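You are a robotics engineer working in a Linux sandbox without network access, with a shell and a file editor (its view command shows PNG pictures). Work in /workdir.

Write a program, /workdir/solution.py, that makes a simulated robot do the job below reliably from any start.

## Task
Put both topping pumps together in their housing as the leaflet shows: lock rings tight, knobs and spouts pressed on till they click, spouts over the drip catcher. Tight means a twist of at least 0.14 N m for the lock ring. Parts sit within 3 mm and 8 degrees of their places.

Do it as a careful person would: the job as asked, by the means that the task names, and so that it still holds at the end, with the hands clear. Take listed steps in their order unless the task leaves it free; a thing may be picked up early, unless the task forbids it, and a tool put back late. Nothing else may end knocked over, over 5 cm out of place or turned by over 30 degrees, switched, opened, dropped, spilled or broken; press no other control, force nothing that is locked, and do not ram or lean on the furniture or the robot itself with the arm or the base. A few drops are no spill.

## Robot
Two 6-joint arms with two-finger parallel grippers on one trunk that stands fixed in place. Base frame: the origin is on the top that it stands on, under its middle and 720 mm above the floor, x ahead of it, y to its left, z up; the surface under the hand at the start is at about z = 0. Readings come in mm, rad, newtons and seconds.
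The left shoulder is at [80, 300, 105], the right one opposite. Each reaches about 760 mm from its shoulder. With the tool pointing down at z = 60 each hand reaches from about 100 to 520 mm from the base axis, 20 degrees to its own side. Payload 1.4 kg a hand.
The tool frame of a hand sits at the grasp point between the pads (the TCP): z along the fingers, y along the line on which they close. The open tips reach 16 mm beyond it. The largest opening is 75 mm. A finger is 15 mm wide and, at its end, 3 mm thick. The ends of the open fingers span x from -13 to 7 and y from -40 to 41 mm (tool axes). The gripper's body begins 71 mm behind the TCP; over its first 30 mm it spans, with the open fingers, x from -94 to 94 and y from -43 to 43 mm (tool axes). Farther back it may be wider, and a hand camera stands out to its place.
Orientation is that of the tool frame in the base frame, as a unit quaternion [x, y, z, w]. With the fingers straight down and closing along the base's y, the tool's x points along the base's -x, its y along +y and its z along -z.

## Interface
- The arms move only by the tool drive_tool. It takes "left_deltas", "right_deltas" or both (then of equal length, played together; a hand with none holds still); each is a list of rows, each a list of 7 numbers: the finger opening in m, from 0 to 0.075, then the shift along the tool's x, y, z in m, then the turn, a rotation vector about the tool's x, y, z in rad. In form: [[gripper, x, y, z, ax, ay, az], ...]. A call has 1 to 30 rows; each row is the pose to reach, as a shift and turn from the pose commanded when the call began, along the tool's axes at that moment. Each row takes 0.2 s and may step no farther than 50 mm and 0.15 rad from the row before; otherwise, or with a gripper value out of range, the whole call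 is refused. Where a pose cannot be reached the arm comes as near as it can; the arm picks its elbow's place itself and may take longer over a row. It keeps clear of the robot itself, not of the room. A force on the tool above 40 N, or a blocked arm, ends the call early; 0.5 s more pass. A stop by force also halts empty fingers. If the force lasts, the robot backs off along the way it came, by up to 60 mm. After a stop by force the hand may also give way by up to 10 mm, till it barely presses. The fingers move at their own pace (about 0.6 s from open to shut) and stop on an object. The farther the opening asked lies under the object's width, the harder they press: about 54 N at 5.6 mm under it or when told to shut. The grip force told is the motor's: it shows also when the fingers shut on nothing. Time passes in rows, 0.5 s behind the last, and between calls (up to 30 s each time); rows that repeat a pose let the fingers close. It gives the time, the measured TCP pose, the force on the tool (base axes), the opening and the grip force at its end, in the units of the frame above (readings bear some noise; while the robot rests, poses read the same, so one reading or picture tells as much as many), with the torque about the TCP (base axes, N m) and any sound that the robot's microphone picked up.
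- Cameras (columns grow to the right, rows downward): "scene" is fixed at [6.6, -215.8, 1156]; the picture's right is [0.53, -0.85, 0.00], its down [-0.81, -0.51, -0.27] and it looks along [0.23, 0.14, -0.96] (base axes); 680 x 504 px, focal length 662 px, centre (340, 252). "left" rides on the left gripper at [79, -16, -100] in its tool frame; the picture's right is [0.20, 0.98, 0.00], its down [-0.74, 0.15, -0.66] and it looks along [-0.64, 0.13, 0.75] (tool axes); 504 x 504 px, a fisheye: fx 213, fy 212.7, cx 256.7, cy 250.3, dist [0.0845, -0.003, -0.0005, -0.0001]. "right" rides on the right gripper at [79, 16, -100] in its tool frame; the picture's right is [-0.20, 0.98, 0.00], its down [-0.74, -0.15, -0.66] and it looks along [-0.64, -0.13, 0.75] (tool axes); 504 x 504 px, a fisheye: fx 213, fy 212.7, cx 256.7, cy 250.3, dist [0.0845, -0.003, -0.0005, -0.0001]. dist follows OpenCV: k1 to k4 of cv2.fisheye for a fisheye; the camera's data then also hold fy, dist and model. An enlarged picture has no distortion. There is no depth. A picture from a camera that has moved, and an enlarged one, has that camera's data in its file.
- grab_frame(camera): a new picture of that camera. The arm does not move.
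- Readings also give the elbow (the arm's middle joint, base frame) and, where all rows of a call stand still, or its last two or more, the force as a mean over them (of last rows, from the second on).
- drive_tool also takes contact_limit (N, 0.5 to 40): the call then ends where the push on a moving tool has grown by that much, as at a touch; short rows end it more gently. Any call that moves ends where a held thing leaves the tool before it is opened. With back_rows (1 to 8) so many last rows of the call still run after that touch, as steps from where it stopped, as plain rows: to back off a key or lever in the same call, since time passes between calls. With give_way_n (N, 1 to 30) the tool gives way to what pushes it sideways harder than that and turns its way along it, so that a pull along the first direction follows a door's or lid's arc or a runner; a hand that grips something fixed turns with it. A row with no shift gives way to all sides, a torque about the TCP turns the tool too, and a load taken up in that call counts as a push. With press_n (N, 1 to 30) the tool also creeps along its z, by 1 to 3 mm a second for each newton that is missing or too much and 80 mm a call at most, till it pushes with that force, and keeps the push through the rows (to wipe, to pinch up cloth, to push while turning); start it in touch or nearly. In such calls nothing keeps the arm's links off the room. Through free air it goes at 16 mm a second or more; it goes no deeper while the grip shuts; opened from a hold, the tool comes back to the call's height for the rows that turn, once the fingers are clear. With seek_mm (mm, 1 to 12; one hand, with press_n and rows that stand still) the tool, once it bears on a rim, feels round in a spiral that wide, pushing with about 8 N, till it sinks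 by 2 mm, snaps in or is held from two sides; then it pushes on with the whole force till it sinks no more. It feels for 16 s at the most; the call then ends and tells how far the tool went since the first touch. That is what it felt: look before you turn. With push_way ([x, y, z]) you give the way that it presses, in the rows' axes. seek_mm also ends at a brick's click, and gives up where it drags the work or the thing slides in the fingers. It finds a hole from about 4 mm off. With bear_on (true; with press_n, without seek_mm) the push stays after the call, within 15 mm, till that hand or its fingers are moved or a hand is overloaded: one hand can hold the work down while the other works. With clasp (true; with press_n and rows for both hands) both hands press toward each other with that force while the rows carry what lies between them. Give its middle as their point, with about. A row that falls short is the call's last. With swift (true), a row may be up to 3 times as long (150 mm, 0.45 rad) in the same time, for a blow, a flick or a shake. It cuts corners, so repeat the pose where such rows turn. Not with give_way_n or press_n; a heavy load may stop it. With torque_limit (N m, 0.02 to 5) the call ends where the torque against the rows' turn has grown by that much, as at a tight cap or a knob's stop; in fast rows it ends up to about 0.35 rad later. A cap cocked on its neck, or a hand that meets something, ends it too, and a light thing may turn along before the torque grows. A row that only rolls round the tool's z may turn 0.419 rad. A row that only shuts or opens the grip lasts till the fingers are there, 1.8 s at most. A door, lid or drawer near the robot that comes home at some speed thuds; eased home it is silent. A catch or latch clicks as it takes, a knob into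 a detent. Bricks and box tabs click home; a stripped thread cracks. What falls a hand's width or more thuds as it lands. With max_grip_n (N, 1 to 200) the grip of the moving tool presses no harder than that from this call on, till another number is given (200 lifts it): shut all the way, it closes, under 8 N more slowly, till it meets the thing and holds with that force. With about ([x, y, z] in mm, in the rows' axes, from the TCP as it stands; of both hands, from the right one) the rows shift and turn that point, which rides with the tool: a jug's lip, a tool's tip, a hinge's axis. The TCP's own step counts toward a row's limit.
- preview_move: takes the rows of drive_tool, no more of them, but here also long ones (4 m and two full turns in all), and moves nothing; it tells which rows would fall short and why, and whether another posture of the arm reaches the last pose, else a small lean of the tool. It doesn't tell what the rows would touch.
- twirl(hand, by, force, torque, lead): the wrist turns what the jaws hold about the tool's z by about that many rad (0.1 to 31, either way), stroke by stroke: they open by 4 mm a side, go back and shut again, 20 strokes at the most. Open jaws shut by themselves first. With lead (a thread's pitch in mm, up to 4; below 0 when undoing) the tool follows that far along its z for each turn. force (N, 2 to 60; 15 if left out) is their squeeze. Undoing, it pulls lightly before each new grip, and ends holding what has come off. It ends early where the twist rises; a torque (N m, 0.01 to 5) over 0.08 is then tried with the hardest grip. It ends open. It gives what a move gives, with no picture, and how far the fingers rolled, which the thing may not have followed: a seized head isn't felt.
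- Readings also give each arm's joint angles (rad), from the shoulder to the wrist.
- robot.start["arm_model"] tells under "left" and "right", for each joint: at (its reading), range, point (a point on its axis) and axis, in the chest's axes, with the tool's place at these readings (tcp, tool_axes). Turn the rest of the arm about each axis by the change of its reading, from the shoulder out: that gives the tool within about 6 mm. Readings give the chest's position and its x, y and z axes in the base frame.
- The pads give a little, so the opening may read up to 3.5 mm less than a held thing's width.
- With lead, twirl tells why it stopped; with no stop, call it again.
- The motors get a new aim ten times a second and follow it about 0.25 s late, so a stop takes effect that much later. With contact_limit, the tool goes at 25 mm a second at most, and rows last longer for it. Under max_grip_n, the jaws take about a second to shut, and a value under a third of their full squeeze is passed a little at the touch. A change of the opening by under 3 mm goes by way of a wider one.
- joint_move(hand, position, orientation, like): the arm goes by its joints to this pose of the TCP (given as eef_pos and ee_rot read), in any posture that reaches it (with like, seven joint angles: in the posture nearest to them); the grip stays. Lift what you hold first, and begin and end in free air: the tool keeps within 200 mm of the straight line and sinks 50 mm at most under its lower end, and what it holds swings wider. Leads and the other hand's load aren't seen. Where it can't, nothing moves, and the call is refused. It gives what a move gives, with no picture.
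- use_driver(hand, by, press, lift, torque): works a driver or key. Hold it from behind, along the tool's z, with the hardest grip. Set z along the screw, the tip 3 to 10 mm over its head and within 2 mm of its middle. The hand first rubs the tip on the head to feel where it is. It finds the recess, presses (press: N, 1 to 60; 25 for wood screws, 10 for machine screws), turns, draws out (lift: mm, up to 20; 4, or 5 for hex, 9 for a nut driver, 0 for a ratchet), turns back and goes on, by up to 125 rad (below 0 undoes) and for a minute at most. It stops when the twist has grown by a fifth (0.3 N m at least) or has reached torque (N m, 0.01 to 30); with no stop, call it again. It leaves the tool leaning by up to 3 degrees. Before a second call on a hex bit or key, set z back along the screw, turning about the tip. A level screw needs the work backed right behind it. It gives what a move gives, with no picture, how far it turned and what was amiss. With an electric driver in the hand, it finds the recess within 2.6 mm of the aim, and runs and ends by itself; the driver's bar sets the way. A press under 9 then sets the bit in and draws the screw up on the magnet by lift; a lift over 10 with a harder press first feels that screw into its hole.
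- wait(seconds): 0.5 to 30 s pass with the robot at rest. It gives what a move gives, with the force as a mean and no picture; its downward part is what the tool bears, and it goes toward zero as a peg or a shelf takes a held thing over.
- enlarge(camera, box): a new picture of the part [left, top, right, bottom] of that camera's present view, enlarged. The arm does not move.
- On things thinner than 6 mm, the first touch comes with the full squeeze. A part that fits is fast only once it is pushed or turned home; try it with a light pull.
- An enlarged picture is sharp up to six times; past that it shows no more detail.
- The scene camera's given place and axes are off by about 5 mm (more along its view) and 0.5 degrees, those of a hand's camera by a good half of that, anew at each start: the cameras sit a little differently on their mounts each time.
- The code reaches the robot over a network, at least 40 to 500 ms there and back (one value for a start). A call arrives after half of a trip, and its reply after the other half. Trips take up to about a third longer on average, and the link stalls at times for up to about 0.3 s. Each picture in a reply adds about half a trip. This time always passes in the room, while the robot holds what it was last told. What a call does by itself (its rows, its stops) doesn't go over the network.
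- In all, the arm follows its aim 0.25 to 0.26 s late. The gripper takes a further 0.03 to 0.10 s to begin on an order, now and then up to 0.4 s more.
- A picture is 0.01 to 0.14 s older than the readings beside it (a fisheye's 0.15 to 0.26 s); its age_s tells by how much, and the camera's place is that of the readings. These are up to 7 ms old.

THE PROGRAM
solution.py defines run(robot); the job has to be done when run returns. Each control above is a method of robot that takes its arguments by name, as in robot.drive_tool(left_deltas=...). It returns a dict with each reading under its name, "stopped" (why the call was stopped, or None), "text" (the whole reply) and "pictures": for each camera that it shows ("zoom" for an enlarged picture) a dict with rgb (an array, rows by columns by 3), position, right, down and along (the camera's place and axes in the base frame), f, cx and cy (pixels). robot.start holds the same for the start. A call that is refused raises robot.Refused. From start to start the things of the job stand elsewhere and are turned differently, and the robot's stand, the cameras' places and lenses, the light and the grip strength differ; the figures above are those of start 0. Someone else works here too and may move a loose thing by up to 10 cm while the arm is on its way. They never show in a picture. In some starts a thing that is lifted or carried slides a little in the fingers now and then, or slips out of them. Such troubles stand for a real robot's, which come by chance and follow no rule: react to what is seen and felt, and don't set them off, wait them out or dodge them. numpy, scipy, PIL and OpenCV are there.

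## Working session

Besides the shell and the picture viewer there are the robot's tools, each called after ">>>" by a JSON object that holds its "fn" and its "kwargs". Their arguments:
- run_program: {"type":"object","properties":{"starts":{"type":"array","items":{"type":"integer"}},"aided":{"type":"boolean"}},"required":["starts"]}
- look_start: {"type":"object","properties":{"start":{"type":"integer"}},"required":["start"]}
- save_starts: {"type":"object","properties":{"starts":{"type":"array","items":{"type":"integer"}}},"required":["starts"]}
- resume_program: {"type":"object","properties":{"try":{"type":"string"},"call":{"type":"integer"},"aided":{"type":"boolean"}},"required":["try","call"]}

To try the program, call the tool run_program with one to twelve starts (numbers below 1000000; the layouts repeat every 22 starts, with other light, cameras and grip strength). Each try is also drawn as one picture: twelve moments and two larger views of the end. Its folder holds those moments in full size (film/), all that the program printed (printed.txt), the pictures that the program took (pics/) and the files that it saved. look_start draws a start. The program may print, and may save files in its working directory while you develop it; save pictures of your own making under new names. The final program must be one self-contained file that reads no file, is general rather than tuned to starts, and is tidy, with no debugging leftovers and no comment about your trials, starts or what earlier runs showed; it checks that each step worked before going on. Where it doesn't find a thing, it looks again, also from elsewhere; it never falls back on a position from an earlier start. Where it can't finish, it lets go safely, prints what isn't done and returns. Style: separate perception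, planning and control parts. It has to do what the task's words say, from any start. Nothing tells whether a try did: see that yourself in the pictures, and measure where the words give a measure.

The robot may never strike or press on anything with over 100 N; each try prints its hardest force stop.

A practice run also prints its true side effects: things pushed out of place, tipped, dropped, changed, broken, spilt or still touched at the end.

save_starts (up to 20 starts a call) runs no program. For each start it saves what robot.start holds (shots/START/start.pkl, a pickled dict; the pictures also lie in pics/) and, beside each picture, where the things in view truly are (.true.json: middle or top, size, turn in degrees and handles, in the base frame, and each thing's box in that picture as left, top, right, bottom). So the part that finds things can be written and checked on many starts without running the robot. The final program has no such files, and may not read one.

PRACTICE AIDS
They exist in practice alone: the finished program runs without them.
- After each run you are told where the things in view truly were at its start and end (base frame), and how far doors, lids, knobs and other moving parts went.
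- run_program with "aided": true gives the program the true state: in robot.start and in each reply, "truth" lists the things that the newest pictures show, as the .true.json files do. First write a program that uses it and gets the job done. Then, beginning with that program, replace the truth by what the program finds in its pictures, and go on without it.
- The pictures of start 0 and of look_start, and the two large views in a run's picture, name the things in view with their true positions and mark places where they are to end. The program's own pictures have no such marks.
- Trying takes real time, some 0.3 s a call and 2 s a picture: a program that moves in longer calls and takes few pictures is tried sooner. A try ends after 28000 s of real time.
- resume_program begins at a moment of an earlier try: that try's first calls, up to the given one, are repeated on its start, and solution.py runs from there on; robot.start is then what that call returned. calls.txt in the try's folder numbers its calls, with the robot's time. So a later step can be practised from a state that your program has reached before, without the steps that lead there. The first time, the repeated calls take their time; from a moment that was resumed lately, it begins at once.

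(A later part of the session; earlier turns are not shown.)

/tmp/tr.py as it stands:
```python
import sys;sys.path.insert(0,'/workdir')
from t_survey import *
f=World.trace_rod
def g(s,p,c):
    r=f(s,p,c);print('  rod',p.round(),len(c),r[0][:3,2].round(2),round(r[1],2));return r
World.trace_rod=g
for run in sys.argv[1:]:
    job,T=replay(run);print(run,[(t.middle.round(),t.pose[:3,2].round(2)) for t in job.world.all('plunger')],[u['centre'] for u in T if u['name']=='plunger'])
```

```bash
cd /workdir; cat tr.py | head -40; cat near.py | head -60; grep -n "^ 674" runs/032_start199/log.txt | cut -c150-700
```

```text
"tr.py RUN:START name from to: truth of a kind whenever it changes"
from rl import *
C=calls(sys.argv[1]);last=[]
for n,c in C.items():
    if int(sys.argv[3])<=n<=int(sys.argv[4]):
        for u in c[3].get('truth') or []:
            if sys.argv[2] in u['name']:
                s=np.r_[u['centre'],u['tilt'],u.get('turn',u.get('yaw',0)) or 0]
                if not any(abs(s-l).max()<1.5 for l in last): last.append(s);print(n,u['name'],s.round(1).tolist())
"near.py RUN:START hand ck calls...: what the arm is nearest to"
from rl import *
import sol,harness
from sol import *
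np.set_printoptions(suppress=True,precision=2,linewidth=200)
run,hand,ck=sys.argv[1:4];C=calls(run);job=harness.load(f'{rundir(run)}/ck{ck}.pkl');w=job.world;sp=Space(w,hand);names=['stand','footR','footL','shR','shL']+[t.kind for t in w.things if not t.hand]
for n in map(int,sys.argv[4:]):
    job.rig.reading=C[n][3];q=job.rig.joints(hand);b=sp.balls(q,job.rig.width(hand),job.load(hand))[:-2];T=job.tool(hand);d=[(solid_distance(carry(tb,b[:,:3]),s)-b[:,3]) for tb,s in sp.bodies]
    print(n,T[:3,3].round(),'q',q,'room',joint_room(hand,q).round(2),'T',C[n][3][hand+'_ft_torque'],*[(names[j],round(d[j].min()),carry(inv(T),b[d[j].argmin(),None,:3])[0].round().tolist()) for j in np.argsort([x.min() for x in d])[:4]],'self',least_gap(b[:-LIMB_BALLS+2],sp.balls(q,40.)[-8:]).round())
] F [-1.2  0.   5.2] T [-0.02, -0.05, -0.02] w 10.8 stopped in row 1 (right hand): it sank and bears again, or is held from two sides; the commanded pose is now the measured one the right tool went since the first touch: [3.8, 0.9, -10.0] | stopped in row 1 (right hand): it sank and bears again, or is held from two sides; the commanded pose is now the measured one
```

```bash
cd /workdir; python3 tr.py 032:199 spout 655 700; python3 tr.py 032:199 body 600 700;  python3 tr.py 032:199 spout 790 960; ls runs/032_start199 | tr '\n' ' '
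```

```text
655 spout [190.0, -89.0, 285.0, 92.0, 128.0]
662 spout [268.0, -74.0, 182.0, 1.0, -89.0]
668 spout [268.0, -74.0, 164.0, 0.0, -89.0]
673 spout [273.0, -74.0, 154.0, 3.0, -89.0]
674 spout [279.0, -73.0, 143.0, 7.0, -89.0]
676 spout [278.0, -72.0, 194.0, 7.0, -89.0]
680 spout [265.0, -74.0, 182.0, 1.0, -89.0]
685 spout [268.0, -76.0, 160.0, 1.0, -90.0]
690 spout [271.0, -75.0, 153.0, 4.0, -90.0]
691 spout [278.0, -77.0, 144.0, 7.0, -90.0]
693 spout [277.0, -76.0, 196.0, 6.0, -90.0]
600 pump body [335.0, -72.0, 83.0, 0.0, -89.0]
600 pump body [336.0, -177.0, 83.0, 0.0, -91.0]
790 spout [266.0, -74.0, 162.0, 1.0, -90.0]
792 spout [271.0, -74.0, 153.0, 4.0, -90.0]
793 spout [277.0, -78.0, 144.0, 7.0, -90.0]
795 spout [277.0, -75.0, 195.0, 6.0, -90.0]
805 spout [236.0, 120.0, 156.0, 49.0, 112.0]
806 spout [306.0, 190.0, 62.0, 3.0, 46.0]
810 spout [309.0, 186.0, 55.0, 2.0, 44.0]
814 spout [313.0, 185.0, 55.0, 1.0, 44.0]
818 spout [312.0, 188.0, 48.0, 2.0, 44.0]
819 spout [306.0, 193.0, 39.0, 5.0, 44.0]
820 spout [308.0, 193.0, 38.0, 2.0, 44.0]
821 spout [307.0, 194.0, 48.0, 2.0, 44.0]
829 spout [311.0, 182.0, 54.0, 1.0, 43.0]
833 spout [310.0, 184.0, 59.0, 1.0, 44.0]
837 spout [311.0, 184.0, 53.0, 1.0, 43.0]
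840 spout [306.0, 193.0, 46.0, 5.0, 44.0]
844 spout [308.0, 186.0, 57.0, 2.0, 44.0]
848 spout [313.0, 183.0, 53.0, 1.0, 42.0]
852 spout [314.0, 189.0, 48.0, 2.0, 43.0]
853 spout [314.0, 196.0, 39.0, 5.0, 43.0]
854 spout [312.0, 195.0, 45.0, 4.0, 43.0]
860 spout [311.0, 186.0, 53.0, 2.0, 43.0]
865 spout [310.0, 189.0, 48.0, 4.0, 43.0]
866 spout [307.0, 191.0, 39.0, 7.0, 44.0]
867 spout [307.0, 191.0, 38.0, 3.0, 43.0]
868 spout [307.0, 191.0, 47.0, 3.0, 43.0]
883 spout [312.0, 184.0, 48.0, 3.0, 43.0]
886 spout [308.0, 190.0, 50.0, 3.0, 43.0]
891 spout [309.0, 184.0, 53.0, 2.0, 43.0]
896 spout [309.0, 186.0, 48.0, 2.0, 43.0]
898 spout [306.0, 190.0, 44.0, 5.0, 43.0]
904 spout [308.0, 186.0, 61.0, 2.0, 44.0]
909 spout [312.0, 183.0, 56.0, 0.0, 43.0]
915 spout [311.0, 195.0, 39.0, 6.0, 43.0]
916 spout [310.0, 193.0, 38.0, 2.0, 43.0]
918 spout [307.0, 205.0, 17.0, 95.0, 173.0]
919 spout [307.0, 205.0, 15.0, 93.0, -168.0]
calls.pkl calls.txt ck103.pkl ck124.pkl ck156.pkl ck189.pkl ck215.pkl ck241.pkl ck265.pkl ck290.pkl ck312.pkl ck337.pkl ck37.pkl ck371.pkl ck403.pkl ck445.pkl ck483.pkl ck513.pkl ck534.pkl ck564.pkl ck581.pkl ck609.pkl ck637.pkl ck660.pkl ck679.pkl ck696.pkl ck713.pkl ck730.pkl ck747.pkl ck764.pkl ck781.pkl ck798.pkl ck80.pkl ck803.pkl ck950.pkl film film.png log.txt pics printed.txt solution.py views.pkl 
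```

```bash
cd /workdir; python3 rl.py 032:199 669 670 671 672 -s=0.9 2>&1 | tail -3
```

```text
(no output)
```

View /tmp/m.png

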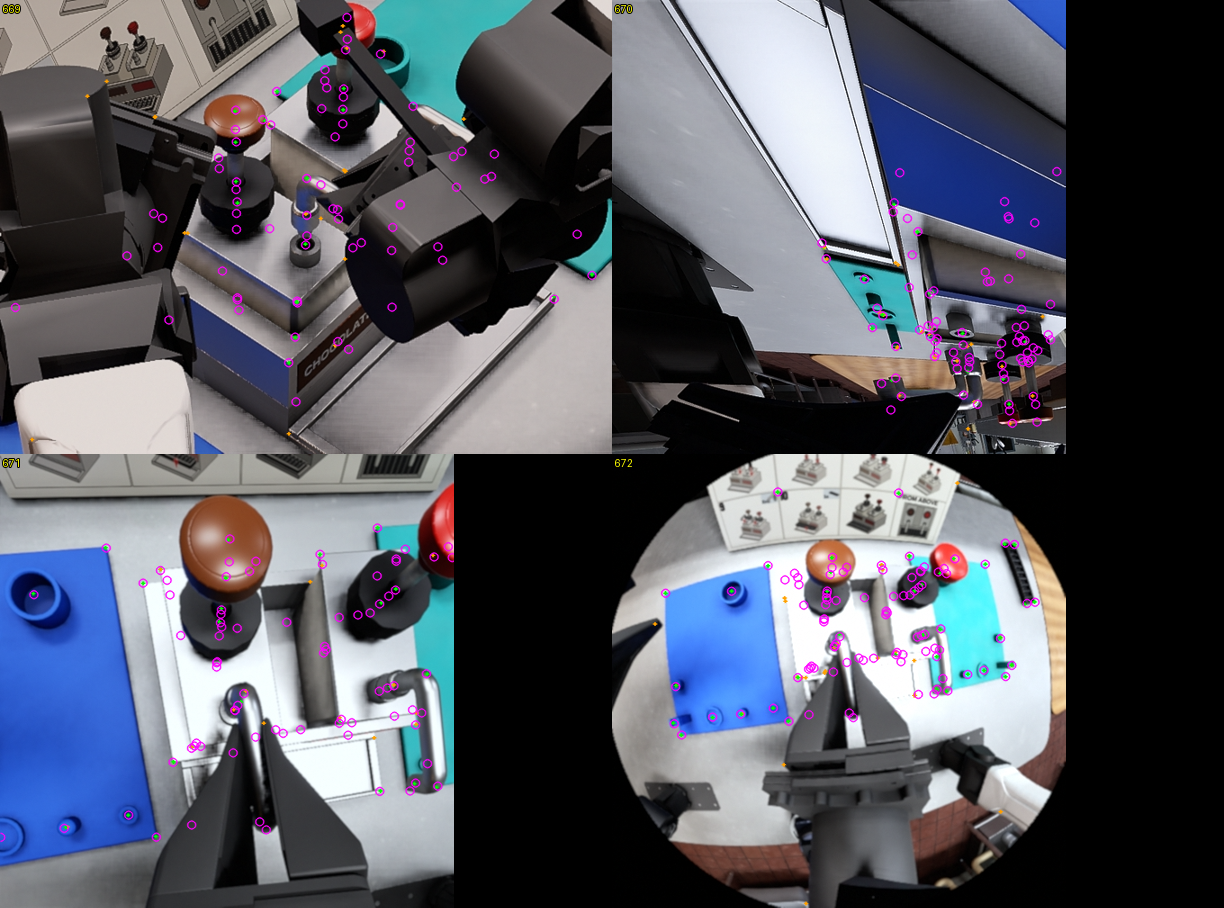

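```bash
cd /workdir; python3 tr.py 032:199 spout 620 640; sed -n 1166,1200p runs/032_start199/log.txt | cut -c1-220; grep -n "spout" src/0_models.py src/2_planning.py | cut -c1-220
```

```text
620 spout [302.0, 314.0, 8.0, 96.0, 49.0]
 795 1296.0   look right [299.4 -76.7 139.8]
 798 1296.0   seen ['s15', 'l22', 'r41'] *spout [-0.6  2.2  1.9] 5/6; spring [ 3.6  2.9 -0.2] 1/0 ev 1.2
 798 1296.0   check_seat body -1 _
 798 1296.0 SETBACK GIVEUP spout
 798 1296.0 point_spout spout 1
 798 1296.0  inspect [ 269.8 -178.6  145.9]
 798 1296.0   travel left [-0.5  0.1  1.6  1.   0.7  0.3]
 799 1300.2    . l 8  [334.9  38.9 188.7] F [-1.3  0.  -0.4] T [0.05, -0.03, 0.01] w 34.8  
 799 1300.2   look left [ 269.8 -178.6  145.9]
 803 1300.2   seen ['s19', 'r18', 'l20', 'l36'] *spout [-0.6  2.3  2.2] 4/6; spring [ 3.6  2.8 -0.2] 1/0 ev 0.8
 803 1300.2 make_move
 803 1300.2  set_down <spout right from [279. -77. 197.] to [293. 204.  10.] w10.8 g[ -2.  -28.7  57.2] gz[ 0.2  0.6 -0.7] tilt 46/42>
 803 1300.2   travel left [ 1.5  0.   1.   1.4 -0.  -0. ]
 804 1310.0    . l 22  [ 83.2 611.7 337. ] F [ 1.1 -2.2 -3.5] T [0.01, -0.02, 0.04] w 34.8  
 804 1310.0   travel right [ 0.8  0.8  1.1  0.9 -0.7  1.7]
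 805 1316.9    . r 30  [213.5 109.5 180.8] F [-2.1 -3.9  0.8] T [0.03, -0.02, 0.02] w 10.8  
 806 1321.0    . r 17  [303.  191.9 101.8] F [-1.1 -0.4  0.1] T [0.01, -0.03, -0.02] w 10.8  
 806 1321.0   insert <spout right from [279. -77. 197.] to [293. 204.  10.] w10.8 g[ -2.  -28.7  57.2] gz[ 0.2  0.6 -0.7] tilt 46/42> 21 -1.5
 806 1321.0    lower <spout right from [279. -77. 197.] to [293. 204.  10.] w10.8 g[ -2.  -28.7  57.2] gz[ 0.2  0.6 -0.7] tilt 46/42> 21 -1.5 _
 806 1321.0     align <spout right from [279. -77. 197.] to [293. 204.  10.] w10.8 g[ -2.  -28.7  57.2] gz[ 0.2  0.6 -0.7] tilt 46/42> 21
 806 1321.0      look right [293.3 203.8  44. ]
 809 1321.0      seen ['s3', 'r5', 'r11'] *spout [-1.8  2.2  1.2] 2/3; spring [ 3.6  2.8 -0.2] 1/0 ev 0.3
 810 1324.2      . r 3  [305.2 189.2  94.2] F [ 1.2  1.1 -0.9] T [0.0, 0.05, 0.01] w 10.8  
 810 1324.2      look right [293.2 203.8  44. ]
 813 1324.2      seen ['s3', 'r5', 'r12'] *spout [-1.9  3.   1.7] 1/2; spring [ 3.6  2.8 -0.2] 1/0 ev 0.4
 814 1327.3      . r 3  [308.  188.5  94.2] F [1.5 1.3 0.2] T [0.0, -0.02, 0.04] w 10.8  
 814 1327.3      look right [293.2 203.8  44. ]
 817 1327.3      seen ['s3', 'r5', 'r12'] *spout [-1.4  2.1  2.4] 1/1; spring [ 3.6  2.8 -0.2] 1/0 ev 0.6
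 818 1331.4     . r 8  [306.4 191.   87.1] F [0.5 0.3 1.1] T [-0.02, 0.02, -0.01] w 10.8  
 819 1337.4     . r 1 {'press_n': 5, 'seek_mm': 5, 'push_way': [-0.6141578194578847, -0.2654661751658109, 0.7431943774286582]} [299.6 195.3  78.6] F [ 0.8 -1.1  4.2] T [0.0, 0.01, 0.04] w 10.8 stopped in row 1 (right han
 820 1339.4     . r 5  [301.1 197.6  77.7] F [2.5 2.6 1.2] T [-0.04, 0.04, 0.03] w 10.8  
 820 1339.4    -> lower 4.794723014193835
 821 1341.0    . r 4  [301.7 197.6  88.1] F [ 1.2 -0.2 -0.4] T [0.04, 0.03, 0.01] w 10.8  
 821 1341.0    lower <spout right from [316. 182.  57.] to [293. 204.  10.] w10.8 g[ -2.  -28.7  57.2] gz[ 0.2  0.6 -0.7] tilt 41/41> 21 -1.5 _
 821 1341.0     align <spout right from [316. 182.  57.] to [293. 204.  10.] w10.8 g[ -2.  -28.7  57.2] gz[ 0.2  0.6 -0.7] tilt 41/41> 21
src/0_models.py:208:         "brown label", "red label", "board corner", "cup", "ball seat", "spring peg", "plunger seat", "spout seat",
src/0_models.py:209:         "spout rest", "step 1", "step 4", "step 7", "step 10", "plan view", "fingertip"]
src/0_models.py:242:               ("plunger seat", 26, -112, 18, 13), ("spout seat", 88, -48, 10, 20), ("spout rest", 88, -110, 13, 43)]
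src/0_models.py:282:    "spout": Shape(2, [("stub", (0, 0, 0)), ("collar", (0, 0, 17.6)), ("first bend", (0, 0, 48.3)),
src/2_planning.py:316:    "spout": Handling([(round_about((0, 0, 22.5), 24), 17, 0), (round_about((0, 0, 34), 12), 12, 0.5)]
```

```bash
cd /workdir; sed -n 255,633p src/2_planning.py
```

```text
                return nodes[order]
        return None

    def at_ease(self, joints):
        return (joint_room(self.hand, joints) > 0.05) & (joints[:, 2] > 0.5) & (abs(joints[:, 4]) < 1.2)

    def viewpoints(self, point, distances, random, count=8000):
        """Joint angles from which the hand's camera sees a point past the fingers, and the camera's places."""
        ways = (turn(Z, random.uniform(-PI, PI, count)) @ turn(Y, PI - np.arccos(random.uniform(0.2, 1, count)))
                @ turn(Z, random.uniform(-PI, PI, count)))
        cameras = (shift(*point) @ ways @ shift(z=-random.uniform(*distances, count))
                   @ turn(Y, random.uniform(-0.5, 0.5, count)) @ turn(X, -random.uniform(0.3, 0.65, count)))
        cameras = cameras[self.at_ease(solve_joints(self.hand, cameras @ inv(self.model.mount)))][:400]
        joints = self.model.solve(cameras @ inv(self.model.mount))
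        good = self.at_ease(joints)
        good[good] = self.clearance(joints[good], FULL_OPENING) > 28
        return joints[good], cameras[good, :3, 3]

    def sight(self, cameras, point):
        """For each camera's place, how free its line of sight to the point is: the least gap, as an angle."""
        ways = np.arange(30, 400, 12)
        spots = point + unit(cameras - point)[:, None] * ways[:, None]
        return (self.gaps(np.concatenate([spots, 0 * spots[..., :1]], -1)) / ways.clip(0, 130)).min(1)


@dataclass
class Handling:
    """How a kind of part is gripped."""
    grips: list      # each: poses in the part (the fingers close along y and may tilt about it), width, cost
    backs: tuple     # how far the TCP may stay behind such a point
    squeeze: float   # N
    weight: float    # N
    holder: tuple = None   # where it stands on the right board for a new grip, and how deep
    topples: bool = False  # it can't be stood on the table
    slender: bool = False  # it can slide far in the fingers without that being felt
    exit: float = STAND_OFF / 2   # how far the fingers must be able to draw back at its place


def round_about(point, count):
    return shift(*point) @ turn(Z, np.arange(count) * 2 * PI / count)


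ACROSS = turn(Z, PI / 2)
KNOB = Handling([(shift(z=18), 36, 0), (shift(z=5), 18, 0.5)], (0, 4, 8, 11), 50, 0.2)
HANDLING = {
    "housing": Handling([(round_about((x, y, 77), 2), 10, 0) for x in (-40, 0, 40) for y in (-28.9, 94)]
                        + [(round_about((x, 33, 77), 2) @ ACROSS, 18, 1) for x in (-91, 91)], (0,), 50, 0.0),
    "jar": Handling([(shift(0, y, 86) @ ACROSS, 58, abs(y) / 40) for y in (-30, 0, 30)]
                    + [(round_about((28, y, 88), 2) @ ACROSS, 2.2, 1.5 + abs(y) / 40) for y in (-25, 0, 25)]
                    + [(round_about((0, 54, 88), 2), 2.2, 2.5)], (0,), 50, 0.8),
    "body": Handling([(round_about((0, 0, 104), 16), 33.5, 0)]
                     + [(round_about((0, y, 89), 2) @ ACROSS, 62, 1.5) for y in (-45, -14, 20)]
                     + [(round_about((0, 0, z), 8), 33.5, 1) for z in (20, 62)],
                     (1, 6), 50, 2.0, holder=(-48, 91, 8, 22), topples=True),
    "ball": Handling([(shift(z=8), 16, 0)], (9, 10.5, 12, 13.3), 20, 0.15),
    "spring": Handling([(shift(z=z), 23.5, (58 - z) / 30) for z in (58, 45)], (0, 7, 11), 20, 0.1, slender=True),
    "plunger": Handling([(shift(z=z), 10, (70 - z) / 30) for z in (70, 55, 30)] + [(shift(z=6), 25, 1.5)],
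                        (0, 9, 11.5, 13.5), 35, 0.4, slender=True),
    "ring": Handling([(shift(z=9), 46, 0)], (4, 7, 10, 13), 35, 0.2),
    "brown knob": KNOB,
    "red knob": KNOB,
    "spout": Handling([(round_about((0, 0, 22.5), 24), 17, 0), (round_about((0, 0, 34), 12), 12, 0.5)]
                      + [(shift(0, -18, 48.3) @ turn(Y, roll) @ round_about((0, 0, 0), 2) @ ACROSS, 12, 0.3 + 2.5 * roll ** 2)
                         for roll in (0, 0.25, -0.25, 0.5, -0.5, 0.8, -0.8, 1.6, -1.6)]
                      + [(shift(0, -44, 48.3) @ turn(Y, roll) @ round_about((0, 0, 0), 2) @ ACROSS, 12, 7)
                         for roll in (1.6, -1.6)],
                      (2, 9, 11, 12.5), 54, 0.5, holder=(88, -48, 10, 10)),
    "catcher": Handling([(shift(x, y, 12) @ ACROSS, 39, abs(x) / 70) for x in range(-72, 73, 18) for y in (-13, -6, 0, 6, 13)]
                        + [(shift(x, 0, 12), 52, abs(x) / 70) for x in (-78, -40, 0, 40, 78)],
                        (8, 11), 50, 1.0, exit=15),
}
GRASP = np.dtype([("pose", float, (4, 4)), ("width", float), ("cost", float)])


@cache
def grasps_for(kind):
    """All tool poses, in the part's frame, at which only the pads meet it."""
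    handling, found = HANDLING[kind], []
    tilts = np.radians([0, 10, 20, 30, 38, 45, 52, 60, 75, 90, 105, 120, 128, 135, 142, 150, 165, 180])
    tilts = np.zeros(1) if kind == "ball" else np.r_[tilts, -tilts[1:-1]]
    for frames, width, cost in handling.grips:
        balls = np.vstack([finger_balls(width + 9), PALM, CAMERA * [1, 0, 1, 1.2]])
        balls = np.vstack([balls - (0, 0, way, 0) for way in (0, 12, 25, 40)])
        for back in handling.backs:
            for tool in (frames.reshape(-1, 1, 4, 4) @ turn(Y, tilts) @ POINTING_DOWN @ shift(z=-back)).reshape(-1, 4, 4):
                if (solid_distance(carry(tool, balls[:, :3]), SHAPES[kind].solids) > balls[:, 3]).all():
                    found.append((tool, width, cost + (back / 13) ** 3))
    return np.array(found, GRASP)


@cache
def alike(kind):
    """The turns that leave a part looking the same."""
    shape = SHAPES[kind]
    turns, tilts = round_about((0, 0, 0), shape.symmetry or 24), turn(Y, np.array([0, PI][:1 + (kind == "spring")]))
    if kind == "ball":
        tilts = turn(Y, np.radians([0, -12, 12, -22, 22, -31, 32, -39, -47]))[:, None] @ turn(X, np.radians([0, 10, -10, 19, -19]))
    middle = shift(z=shape.middle[Z])
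    return (turns[:, None] @ middle @ tilts.reshape(-1, 4, 4) @ inv(middle)).reshape(-1, 4, 4)


@dataclass(eq=False)
class Place:
    """Where a part is let go: on the table, on the thing that it is fitted to, or in the other hand."""
    offset: np.ndarray
    rise: float = LIFT   # it comes straight down from this far above
    base: Thing = None
    cost: float = 0.0
    next_grasp: np.void = None   # with which the other hand takes it

    @property
    def pose(self):
        return self.base.pose @ self.offset if self.base else self.offset

    @property
    def mouth(self):
        """Where the part first meets what it goes onto."""
        return self.pose[:3, 3] + (self.base.shape.hull[:, Z].max() - self.offset[Z, 3] if self.base else LIFT) * UP


@dataclass
class Move:
    """One hand takes a part and lets go of it at a place."""
    part: Thing
    hand: str
    grasp: np.void
    start_turn: np.ndarray   # which of the poses that look alike is meant, where it lies
    place: Place
    end_turn: np.ndarray     # and at the place

    @property
    def take(self):
        return self.part.pose @ self.start_turn @ self.grasp["pose"]

    @property
    def give(self):
        return self.place.pose @ self.end_turn @ (inv(self.part.in_hand) if self.part.hand else self.grasp["pose"])


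class Route:
    """The ways to bring one part to one of its places, with stopovers for a new grip where need be."""
    MOVE_COST, HAND_OVER_COST = 4.0, 3.0

    def __init__(self, world, part, places, daring, without=None):
        self.world, self.part, self.goals = world, part, len(places)
        self.spaces = [Space(world, hand, without=[part, without], daring=daring) for hand in HANDS]
        self.grasps = grasps_for(part.kind)
        if part.hand:
            self.grasps = np.append(self.grasps, np.array([(inv(part.in_hand), part.width, 0)], GRASP))
        self.places, self.costs, self.turns = [], [], []
        for place in [Place(part.pose, way_out(part)[Z]), *places, *part.stopovers, *part.origins, *self.holders()]:
            self.add(place)
        if part.hand:
            self.costs[0][:], self.turns[0][:] = np.inf, 0
            self.costs[0][HANDS.index(part.hand), -1] = 0

    def holders(self):
        """The free holders on the boards, in which the part stands upright for a new grip."""
        holder = HANDLING[self.part.kind].holder
        for kind, side in (("left board", -1), ("right board", 1)) if holder else ():
            for board in self.world.all(kind):
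                space = Space(self.world, "left", without=[self.part, board])
                for offset in round_about((side * holder[X], holder[Y], holder[Z]), 8):
                    if space.gaps(moved_balls(board.pose @ offset, outline_balls(self.part.kind))).min() > 6:
                        yield Place(offset, holder[3] + 11, board, 0.5 + (offset[X, X] < 0.9))

    def add(self, place, useful=None):
        costs, turns = np.full((2, len(self.grasps)), np.inf), np.zeros((2, len(self.grasps)), int)
        stand_off = HANDLING[self.part.kind].exit if 0 < len(self.places) <= self.goals else STAND_OFF
        poses, shunned = place.pose @ alike(self.part.kind), self.part.failed_takes * (not self.places)
        for i, space in enumerate(self.spaces):
            some = slice(None) if useful is None else useful[i]
            costs[i, some], turns[i, some] = space.access(poses, self.grasps[some], place.rise, stand_off, shunned)
        if place.base:
            costs += 6 * likeness(self.grasps["pose"], self.part.failed_grasps, 8)
        self.places.append(place)
        self.costs.append(costs + place.cost + self.grasps["cost"] / 2)
        self.turns.append(turns)

    def add_set_downs(self, count, random, all_grasps, as_held=False):
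        """Adds free spots on the table or a board; unless all_grasps, only for the grasps of the two ends."""
        useful = None if all_grasps else np.isfinite(self.costs[:1 + self.goals]).any(0)
        shape, space = self.part.shape, self.spaces[0]
        centre = np.median([thing.middle[Y] for thing in self.world.things if thing.shape.flat])
        for _ in range(150 * count):
            up = shape.rests[random.integers(len(shape.rests)) * (random.random() < 0.7)]
            laid_down = up[Z] < min(self.part.pose[Z, Z] - 0.6, shape.rests[0, Z])
            if as_held:
                up = self.part.pose[Z, :3]
            elif up[Z] > 0.9 if HANDLING[self.part.kind].topples else laid_down:
                continue
            spot = random.uniform([110, -150], [500, 150]) + [0, random.choice([0, 0, centre, self.part.middle[Y]])]
            pose = shift(*spot) @ turn(Z, random.uniform(-PI, PI)) @ levelling(up) @ shift(*-shape.middle)
            hull = carry(pose, shape.hull)
            foot = hull[hull[:, Z] < hull[:, Z].min() + 12]
            floor = self.world.floor(np.vstack([foot + (x, y, 0) for x in (-10, 10) for y in (-10, 10)]))
            pose = shift(z=floor[0] - hull[:, Z].min()) @ pose
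            outline = moved_balls(pose, outline_balls(self.part.kind))
            outline[:, Z] = outline[:, Z].clip(floor[0] + 16)
            if np.ptp(floor) == 0 and floor[0] < 20 and abs(spot[Y] - centre) < 430 and space.gaps(outline).min() > 13:
                self.add(Place(pose, cost=1.5 * (shape.symmetry == 0 and abs(up[Z]) < 0.5) + 3 * laid_down), useful)
                count -= 1
            if not count:
                break

    def add_hand_overs(self, giver, random):
        """Adds places where one hand, with a grasp of the start, passes the part to the other, with one of a goal."""
        ends, pairs = [self.costs[0][giver], np.min(self.costs[1:1 + self.goals], axis=0)[1 - giver]], []
        for chance in np.linspace(0.3, 1.5, 40) if np.isfinite(ends).any(1).all() else ():
            picks = np.argmin(ends - chance * random.gumbel(size=np.shape(ends)), axis=1)
            grasps = self.grasps[picks]
            grasps["pose"][1] = random.choice(alike(self.part.kind)) @ grasps["pose"][1]
            swept = [[swept_balls(HANDS[hand], grasp["pose"], grasp["width"] + np.array([0, 12, 24]), ways)
                      for ways in ([0], [0, 20, 40])] for hand, grasp in zip((giver, 1 - giver), grasps)]
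            gap = min(least_gap(swept[0][0], swept[1][1]), least_gap(swept[0][1], swept[1][0]))
            if gap > 5:
                crowding = 8 * np.exp(-gap / 6)
                pairs.append((ends[0][picks[0]] + ends[1][picks[1]] + crowding, crowding, picks, grasps))
        for _, crowding, picks, grasps in sorted(pairs, key=lambda pair: pair[0])[:3]:
            pose, cost = self.meeting([self.spaces[giver], self.spaces[1 - giver]], grasps, random)
            self.places.append(Place(pose, 0.0, next_grasp=grasps[1]))
            self.costs.append(np.full_like(self.costs[0], np.inf))
            cost += self.HAND_OVER_COST * (1 + bool(self.part.hand) * len(self.part.failed_takes)) ** 2
            self.costs[-1][[giver, 1 - giver], picks] = (cost + crowding + grasps["cost"]) / 2
            self.turns.append(0 * self.turns[0])

    def meeting(self, spaces, grasps, random, count=2000):
        """A pose of the part in the air at which two hands can have these grasps, and its cost."""
        poses = rigid(Rotation.random(count, random).as_matrix(), random.uniform([200, -130, 130], [450, 130, 380], (count, 3)))
        for space, grasp in zip(spaces, grasps):
            poses = poses[space.at_ease(solve_joints(space.hand, poses @ grasp["pose"]))]
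        if not len(poses := poses[:30]):
            return np.eye(4), np.inf
        cost, arms = np.zeros(len(poses)), []
        for space, grasp in zip(spaces, grasps):
            tools = poses @ grasp["pose"]
            cost += 3 * space.rate([tools, tools @ shift(z=-STAND_OFF)], np.full(len(poses), FULL_OPENING))
            cost += 0.5 * (1 + (tools @ space.model.mount)[:, Z, Z])   # the cameras take their bearings from the table
            arms.append(space.balls(space.model.solve(tools), FULL_OPENING))
        room = np.min([least_gap(arms[0], arms[1][:, -LIMB_BALLS:]), least_gap(arms[1], arms[0][:, -LIMB_BALLS:]),
                       spaces[0].gaps(moved_balls(poses, outline_balls(self.part.kind))).min(1)], axis=0)
        cost[room < 30] = np.inf
        return poses[cost.argmin()], cost.min()

    def hindrance(self):
        """The loose thing that is most in the hand's way where the part lies or where it is to go, or None."""
        def ends(route):
            return min(route.costs[0].min(), 60) + min(np.min(route.costs[1:1 + route.goals]), 60)
        places = self.places[:1 + self.goals]
        costs = {thing: ends(Route(self.world, self.part, places[1:], self.spaces[0].daring, thing))
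                 for thing in self.world.things if not (thing.fitted or thing.shape.flat or thing is self.part)
                 and min(norm(thing.middle - place.mouth) for place in places) < 150 + thing.shape.radius}
        costs[None] = ends(self) - self.MOVE_COST
        return min(costs, key=costs.get)

    def best(self):
        """For each goal the cost of the cheapest way there, and the places on that way."""
        costs = np.array(self.costs).reshape(len(self.costs), -1)
        edges = np.array([(row + costs).min(1) for row in costs]) + self.MOVE_COST
        edges[1:1 + self.goals] = np.inf
        total, ways = edges[0], [[i] for i in range(len(edges))]
        for _ in range(3):
            through = total[:, None] + edges
            ways = [ways[via] + [i] if through[via, i] < total[i] else ways[i] for i, via in enumerate(through.argmin(0))]
            total = np.minimum(total, through.min(0))
        return total[1:1 + self.goals], ways[1:1 + self.goals]

    def first_move(self, way):
        index, later = way[0], [self.places[i] for i in way[1:-1]]
        self.part.stopovers = tuple(place for place in later if place.next_grasp is None)
        hand, grasp = np.unravel_index(np.argmin(self.costs[0] + self.costs[index]), self.costs[0].shape)
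        start, end = alike(self.part.kind)[[self.turns[0][hand, grasp], self.turns[index][hand, grasp]]]
        return Move(self.part, HANDS[hand], self.grasps[grasp], start, self.places[index], end)


def plan_move(world, parts, places, random):
    """The first move of the cheapest way to bring one of the parts to one of the places, or None.

    The berth round the hand is cut down only as far as there is no other way."""
    for daring in (0, 2, 4, 7):
        routes = [Route(world, part, places, daring) for part in parts]
        for route in routes * (daring > 2):
            if not route.part.hand and (hindrance := route.hindrance()):
                spots = [place.mouth for place in route.places[:1 + route.goals]]
                if move := plan_set_down(world, hindrance, random, daring, away_from=spots):
                    return move
        hopeful = [route for route in routes if np.isfinite(route.costs[0]).any()]
        for effort, good_enough in enumerate((12, 15, 17, 20, 24, 28, 34, 60)):
            for route in hopeful * (effort > 0):
                route.add_set_downs(10, random, all_grasps=effort > 3)
                for giver in range(len(HANDS)):
                    route.add_hand_overs(giver, random)
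            totals, ways = zip(*[route.best() for route in routes])
            totals = np.array(totals)
            left_over = totals[::-1, ::-1].clip(0, 16) if totals.shape == (2, 2) else 0
            part, place = np.unravel_index(np.argmin(1.1 * totals + left_over), totals.shape)
            if totals[part, place] < good_enough:
                return routes[part].first_move(ways[part][place])
    return None


def plan_touch_up(world, part, place, daring):
    """A move that sets a part right where it sits, or None."""
    route = Route(world, part, [place], daring)
    return route.first_move([1]) if np.isfinite(route.costs[0] + route.costs[1]).any() else None


def away_from_feet(hull):
    """The gap between these points and the arms' foot plates, and the level direction in which it grows most."""
    ways = round_about((0, 0, 0), 8)[:, :3, X]
    return solid_distance(hull, FOOT_PLATES).min(), max(ways, key=lambda way: solid_distance(hull + 18 * way, FOOT_PLATES).min())


def way_out(part):
    """How far a part is slid and then lifted to come free. By an arm's foot plate it could catch, and there is little room."""
    hull = carry(part.pose, part.shape.hull)
    hull = hull[hull[:, Z] < max(25, hull[:, Z].min() + 1)]
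    gap, way = away_from_feet(hull)
    cramped = gap < 40 and hull[:, Z].min() < 4 and HANDLING[part.kind].weight < 0.7
    return 14 * way * (gap < 20) + UP * (14 if cramped else part.lift)


def plan_set_down(world, part, random, daring, as_held=False, away_from=()):
    """A move that puts a part down anywhere safe, or None."""
    route = Route(world, part, [], daring)
    route.add_set_downs(40, random, False, as_held)
    costs = [(route.costs[0] + costs).min() + sum(max(0, 260 - norm(place.mouth - spot)) / 8 for spot in away_from)
             for place, costs in zip(route.places, route.costs)][1:]
    return route.first_move([1 + np.argmin(costs)]) if np.isfinite(costs).any() else None


def plan_stroke(world, ring, daring):
    """A long, clear, clockwise turn of a ring: the hand, its poses about the ring, and at which one it can enter."""
    found, count = [], round(2 * PI / ARC_STEP)
    for hand in HANDS:
        space = Space(world, hand, without=[ring], daring=daring)
        for tilt in np.radians([0, 8, 16, 24, 32, -8, -16, -24]):
            grasps = turn(Z, -np.arange(count) * ARC_STEP) @ shift(z=9) @ turn(Y, tilt) @ POINTING_DOWN @ shift(z=-5)
            tools, openings = ring.pose @ grasps, np.full(count, opening_for(RING_WIDTH))
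            clear = np.isfinite(space.rate([tools], openings))
            entry = space.rate([tools, tools @ shift(z=-STAND_OFF), tools @ shift(z=-STAND_OFF / 2)], openings)
            for first in np.flatnonzero(clear & ~np.roll(clear, 1)):
                arc = (first + np.arange(np.argmin(np.roll(clear, -first)))) % count
                worth = (min(len(arc), 22) - 2) * (1 - abs(tilt)) * (1 if np.isfinite(entry[arc].min()) else 0.3)
                found.append((worth, hand, grasps[arc], entry[arc].argmin()))
    return max(found, key=lambda stroke: stroke[0])[1:] if found else None


def plan_looks(world, postures, hands, point, random):
    """Hands and their postures, the best first, for seeing a point freely and from a new side."""
    before, choices = [unit(view.pose[:3, 3] - point) for view in world.views if view.covers(point)], []
    for hand in hands:
        space = Space(world, hand, [postures[OTHER[hand]]])
        joints, cameras = space.viewpoints(point, (190, 330), random)
        ways = unit(cameras - point)
        cost = (np.max([ways @ way for way in before + [0 * UP]], axis=0) + 2 * (0.55 - ways[:, Z]).clip(0)
                - 5 * space.sight(cameras, point).clip(-0.3, 0.15) + 0.05 * norm(joints - postures[hand], axis=1))
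        choices += [(cost[i], hand, joints[i]) for i in np.argsort(cost)[:3]]
    return [choice[1:] for choice in sorted(choices, key=lambda choice: choice[0])]


def plan_watch(world, hand, now, worker_postures, point, random, anew=False):
    """Postures, the best first, in which the idle hand is out of the way and sees a point from the side.

    The last of the worker's postures is the one that it has when it is watched. anew asks for another side than now."""
    space, worker = Space(world, hand, worker_postures), world.cameras[OTHER[hand]]
    joints, cameras = space.viewpoints(point, (200, 520), random)
    camera_now = space.model.links(now)[-1] @ space.model.mount
    aim = unit(carry(inv(camera_now), point[None]))[0]
    if aim[Y] < -0.2 and aim[Z] > 0.68 and space.clearance(now[None], FULL_OPENING)[0] > 25:
        joints, cameras = np.vstack([joints, now]), np.vstack([cameras, camera_now[:3, 3]])
    ways = unit(cameras - point)
    workers_way = unit((worker.links(worker_postures[-1])[-1] @ worker.mount)[:3, 3] - point)
    free = Space(world, hand, worker_postures[-1:]).sight(cameras, point)
    effort = norm(joints - now, axis=1)
    cost = (norm(cameras - point, axis=1) / 300 + 3 * (ways @ workers_way) ** 2 + 4 * (ways[:, Z] - 0.5) ** 2
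            - 6 * free.clip(-0.4, 0.25) + 0.25 * effort + 0.8 * (effort > 0)
            - space.clearance(joints, FULL_OPENING) / 25 + 5 * anew * (ways @ unit(camera_now[:3, 3] - point)).clip(0) ** 8)
    return joints[np.argsort(cost)[:4]]
```

```bash
cd /workdir; for r in 215 184; do echo == $r; grep -n "SETBACK\|plan <" runs/032_start$r/log.txt | cut -c1-190 | grep -B1 SETBACK; done
```

```text
== 215
411: 276  411.5  plan <spring left from [  58. -194.   37.] to [156.  40.   0.] w23.5 g[ 1.9  0.  68.8] gz[-0.2  0.  -1. ] tilt 20/10> 1.7s
421: 279  426.3    SETBACK the spring doesn't lie as planned
--
599: 396  590.7  plan <ring left from [228.   0.   9.] to [335.  15. 134.] w46.0 g[ 6.5  0.  20.3] gz[-0.5  0.  -0.9] tilt 29/30> 0.1s
616: 406  606.5    SETBACK the ring wasn't seen where it had been
--
892: 605 1044.1  plan <spout right from [ 206. -307.   39.] to [388.  13. 117.] w12.0 g[ -0.4 -17.   50. ] gz[ 0.2 -0.5 -0.8] tilt 27/33> 3.6s
912: 619 1065.1   SETBACK the fingers missed the spout
915: 619 1065.1  plan <spout right from [ 215. -283.   15.] to [383. -93. 117.] w17.0 g[-11.7   3.1  25.7] gz[ 0.9 -0.3 -0.3] tilt 26/75> 3.9s
932: 631 1083.6    SETBACK the spout wasn't seen where it had been
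--
1019: 684 1196.1  plan <spout right from [ 199. -355.   18.] to [ 281. -358.   10.] w17.0 g[ 3.2  3.2 30.3] gz[-0.4 -0.4 -0.9] tilt 5/30> 1.8s
1114: 760 1325.0    SETBACK it didn't go in
1117: 760 1325.0  plan <spout right from [ 304. -378.   57.] to [ 281. -358.   10.] w15.3 g[ 3.8  2.4 28.1] gz[-0.3 -0.3 -0.9] tilt 29/29> 2.2s
1210: 845 1457.1    SETBACK it didn't go in
1213: 845 1457.1  plan <spout right from [ 316. -390.   58.] to [ 292. -371.   10.] w15.3 g[ 3.9  2.5 26.6] gz[-0.3 -0.4 -0.9] tilt 32/31> 3.2s
1308: 932 1635.6    SETBACK it didn't go in
1311: 932 1635.6  plan <spout right from [ 304. -401.   59.] to [ 281. -381.   10.] w15.3 g[ 4.1  2.8 27. ] gz[-0.3 -0.4 -0.9] tilt 32/31> 3.9s
1404:1015 1815.9    SETBACK it didn't go in
--
1544:1127 2013.7  plan <spout left from [132. -15.   9.] to [388.  13. 117.] w17.0 g[10.5 -2.8 28.8] gz[-0.8  0.2 -0.5] tilt 39/60> 2.2s
1567:1139 2034.6    SETBACK the fingers didn't get round the spout
--
1663:1198 2132.8  plan <catcher right from [ 350. -506.    9.] to [448. -43.   9.] w39.0 g[ 18. -13.  20.] gz[ 0.  0. -1.] tilt 0/0> 0.3s
1724:1253 2213.0    SETBACK it didn't go in
1732:1256 2213.0  plan <catcher right from [453. -49.  32.] to [449. -43.   9.] w38.1 g[ 18.  -12.2  23.2] gz[ 0.  0. -1.] tilt 1/0> 0.3s
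1771:1292 2261.6    SETBACK it didn't go in
--
1807:1314 2293.6  plan <catcher right from [132. -81.  10.] to [449. -43.   9.] w39.0 g[18. -6. 20.] gz[ 0.  0. -1.] tilt 0/0> 0.9s
1829:1328 2311.3    SETBACK the catcher wasn't seen where it had been
== 184
72:  69   85.8  plan <jar left from [490. 104.  56.] to [ 268. -180.   12.] w2.2 g[ 0. 54. 88.] gz[ 0.6  0.  -0.8] tilt 21/38> 0.1s
123: 109  155.3    SETBACK it didn't go in
--
789: 564  786.9  plan <brown knob right from [290. -40.  21.] to [ 270. -164.  178.] w36.0 g[-1.4  0.  21.8] gz[ 0.3  0.  -0.9] tilt 18/20> 0.2s
836: 602  823.3    SETBACK it didn't click
--
891: 637  855.1  plan <red knob right from [ 196. -629.   13.] to [ 374. -183.  178.] w36.0 g[-1.4  0.  21.8] gz[ 0.3  0.  -0.9] tilt 17/20> 0.1s
944: 682  900.2    SETBACK it didn't click
```

```bash
cd /workdir; python3 tr.py 032:215 spout 684 790 | head -40; python3 tr.py 032:215 board 600 1100 | head; sed -n 1019,1114p runs/032_start215/log.txt | grep -v "look\|align\|  lower <" | cut -c1-150 | head -60
```

```text
684 spout [422.0, -94.0, 145.0, 0.0, 87.0]
 684 1196.1  plan <spout right from [ 199. -355.   18.] to [ 281. -358.   10.] w17.0 g[ 3.2  3.2 30.3] gz[-0.4 -0.4 -0.9] tilt 5/30> 1.8s
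 684 1196.1  post_watcher right _ [ 280.6 -358.5   44. ]
 684 1196.1   travel left [-0.8 -0.2  1.7  0.5  0.5 -0.4]
 684 1196.1  take <spout right from [ 199. -355.   18.] to [ 281. -358.   10.] w17.0 g[ 3.2  3.2 30.3] gz[-0.4 -0.4 -0.9] tilt 5/30>
 684 1196.1   approach <spout right from [ 199. -355.   18.] to [ 281. -358.   10.] w17.0 g[ 3.2  3.2 30.3] gz[-0.4 -0.4 -0.9] tilt 5/30>
 684 1196.1    travel right [-0.9 -0.3  2.3  1.3 -0.   1.5]
 685 1203.2     . r 13  [ 203.6 -396.6   83. ] F [ 0.2  0.  -0.6] T [0.01, -0.03, 0.02] w 43.5  
 686 1203.2    seen ['r8'] catcher [ 1.2 -2.7 -2. ] 0/0 
 690 1203.2    seen ['s11', 'l5', 'r3', 'r8'] catcher [ 1.2 -2.7 -2. ] 0/0 
 691 1208.0    . r 6  [ 199.7 -391.2   28.8] F [0.3 0.2 0.5] T [0.01, -0.01, -0.04] w 43.5  
 692 1208.0    seen ['r5'] catcher [ 1.2 -2.8 -2. ] 0/0 
 693 1209.9   . r 1 {'max_grip_n': 54} [ 199.1 -391.3   28.1] F [-0.4  0.1 -0. ] T [-0.04, -0.02, -0.01] w 15.3  
 694 1211.7   . r 5  [ 198.9 -389.2   70.4] F [-0.4  0.5 -1.5] T [-0.03, 0.0, 0.02] w 15.3  
 694 1211.7  set_down <spout right from [ 199. -355.   18.] to [ 281. -358.   10.] w17.0 g[ 3.2  3.2 30.3] gz[-0.4 -0.4 -0.9] tilt 5/30>
 694 1211.7   travel right [ 0.3  0.   2.3  1.   0.5 -1.2]
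 695 1218.6    . r 30  [ 295.5 -354.6  114.1] F [ 1.3 -0.6  1.4] T [0.08, 0.05, -0.06] w 15.3  
 696 1222.2    . r 14  [ 291.1 -348.7   58.1] F [ 0.4  0.6 -0.5] T [0.03, 0.01, 0.01] w 15.3  
 696 1222.2   insert <spout right from [ 199. -355.   18.] to [ 281. -358.   10.] w17.0 g[ 3.2  3.2 30.3] gz[-0.4 -0.4 -0.9] tilt 5/30> 21 -1.5
 700 1222.2      seen ['s11', 'l3', 'r5', 'r16'] catcher [ 1.3 -2.8 -2. ] 0/0; spout @[ 302. -380.   58.] 0 ev 0.0
 701 1226.8     . r 7  [ 291.9 -347.9   41. ] F [0.5 2.3 2.9] T [0.04, 0.1, 0.0] w 15.3  
 702 1228.2     . r 3  [ 292.2 -348.1   40.8] F [1.1 1.9 3.8] T [0.09, 0.13, 0.02] w 15.3  
 702 1228.2    -> lower 4.844598848908781
 703 1229.8    . r 4  [ 292.5 -348.2   57.2] F [-0.2  0.4 -1.2] T [0.02, 0.0, 0.0] w 15.3  
 707 1229.8      seen ['s11', 'l3', 'r6', 'r16'] catcher [ 1.2 -2.7 -2. ] 0/0; spout @[ 305. -379.   58.] 1; spring [3.  0.2 0.5] 0/0 ev 0.0
 708 1234.7     . r 8  [ 291.3 -347.9   40.9] F [0.  0.7 1.4] T [0.06, -0.02, -0.02] w 15.3  
 709 1236.2     . r 3  [ 291.6 -347.9   40.7] F [-0.8  1.   3.3] T [0.03, 0.03, -0.02] w 15.3  
 709 1236.2    -> lower 5.505139896778189
 710 1237.7    . r 4  [ 291.  -348.3   56.5] F [ 0.4  0.2 -0.2] T [0.02, -0.03, 0.0] w 15.3  
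 714 1237.7      seen ['s11', 'l3', 'r6', 'r12'] catcher [ 1.2 -2.7 -1.9] 0/0; spout @[ 302. -379.   57.] 1; spring [3.  0.2 0.5] 0/0 ev 0.3
 715 1242.2     . r 7  [ 293.  -348.4   41.4] F [0.2 0.9 1.3] T [0.04, 0.04, -0.04] w 15.3  
 716 1243.6     . r 3  [ 293.3 -348.3   41.2] F [-0.5  0.4  3.2] T [0.08, 0.07, 0.01] w 15.3  
 716 1243.6    -> lower 5.851714620146495
 717 1245.2    . r 4  [ 292.9 -348.    58.1] F [ 0.6 -0.3 -0.6] T [0.03, -0.01, -0.01] w 15.3  
 717 1245.2    post_watcher right _ [ 280.7 -358.5   44. ]
 717 1245.2     travel left [-1.4  0.3  2.1 -0.5 -0.4 -1.2]
 718 1247.8      . l 9  [ 185.9 -212.3  133.9] F [-0.1  1.2  0.1] T [0.02, -0.02, 0.0] w 43.8  
 722 1247.8      seen ['s6', 'l4', 'r6', 'r12'] catcher [ 1.2 -2.7 -1.9] 0/0; spout @[ 304. -379.   60.] 1; spring [3.  0.2 0.5] 0/0 ev 0.1
 723 1252.6     . r 8  [ 291.8 -347.2   41. ] F [-1.6 -0.5  2. ] T [0.09, -0.01, 0.0] w 15.3  
 724 1254.1     . r 4  [ 292.1 -347.2   40.9] F [0.1 0.2 3. ] T [0.06, 0.04, -0.03] w 15.3  
 724 1254.1    -> lower 6.335090795384758
 725 1255.7    . r 4  [ 292.3 -347.8   57.7] F [-0.8  0.7 -1.5] T [-0.01, -0.02, 0.0] w 15.3  
 729 1255.7      seen ['s6', 'l4', 'r6', 'r14'] catcher [ 1.1 -2.6 -1.9] 0/0; spout @[ 303. -379.   58.] 1; spring [3.  0.2 0.5] 0/0 ev 0.2
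 730 1260.6     . r 8  [ 292.4 -349.4   41.3] F [0.8 1.5 2.3] T [0.06, 0.07, -0.02] w 15.3  
 731 1262.2     . r 4  [ 292.7 -349.2   41. ] F [0.3 2.5 4.7] T [0.1, 0.08, -0.01] w 15.3  
 731 1262.2    -> lower 5.634132804093909
 732 1263.8    . r 4  [ 292.7 -348.9   57.8] F [ 0.4  0.6 -1.2] T [0.03, -0.01, 0.01] w 15.3  
 736 1263.8      seen ['s6', 'l4', 'r6', 'r12'] catcher [ 1.1 -2.5 -1.9] 0/0; spout @[ 304. -379.   59.] 1; spring [3.  0.2 0.5] 0/0 ev 0.1
 737 1268.5     . r 8  [ 290.2 -350.4   48.5] F [-1.1  0.9  4.2] T [0.06, 0.05, -0.03] w 15.3  
 738 1283.2     . r 1 {'press_n': 5, 'seek_mm': 5, 'push_way': [-0.4970079489856318, 0.006500247932924289, 0.8677216405172264]} [ 295.5 -345.5   41.5]
 738 1283.2    -> lower 7.377978284468455
 739 1285.0    . r 4  [ 296.7 -345.    54.4] F [-0.7 -0.4 -0.7] T [0.0, -0.02, -0.03] w 15.3  
 739 1285.0    post_watcher right _ [ 280.7 -358.4   44. ]
 739 1285.0     travel left [-1.2 -0.3  2.3 -0.3 -0.   0.6]
 740 1288.8      . l 15  [243.3 -83.9 228.2] F [ 0.6 -0.5 -1.6] T [0.0, 0.03, 0.03] w 43.8  
 744 1288.8      seen ['s6', 'l4', 'r5', 'r15'] catcher [ 1.1 -2.6 -1.9] 0/0; spout @[ 309. -375.   58.] 5; spring [3.  0.2 0.5] 0/0 ev 0.2
 745 1292.8      . r 4  [ 292.  -347.1   56.6] F [ 0.8  1.5 -0.6] T [-0.05, -0.04, -0.01] w 15.3  
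 749 1292.8      seen ['s7', 'l5', 'r6', 'r13'] catcher [ 1.1 -2.6 -1.9] 0/0; spout @[ 303. -377.   57.] 1; spring [3.  0.2 0.5] 0/0 ev 0.2
 750 1297.6     . r 8  [ 294.2 -346.8   40.9] F [0.1 0.  0.9] T [0.05, 0.04, 0.01] w 15.3  
 751 1299.3     . r 4  [ 294.3 -347.2   40.6] F [-0.5  0.2  3.6] T [0.01, 0.05, -0.04] w 15.3  
 751 1299.3    -> lower 5.8361332836822655
```

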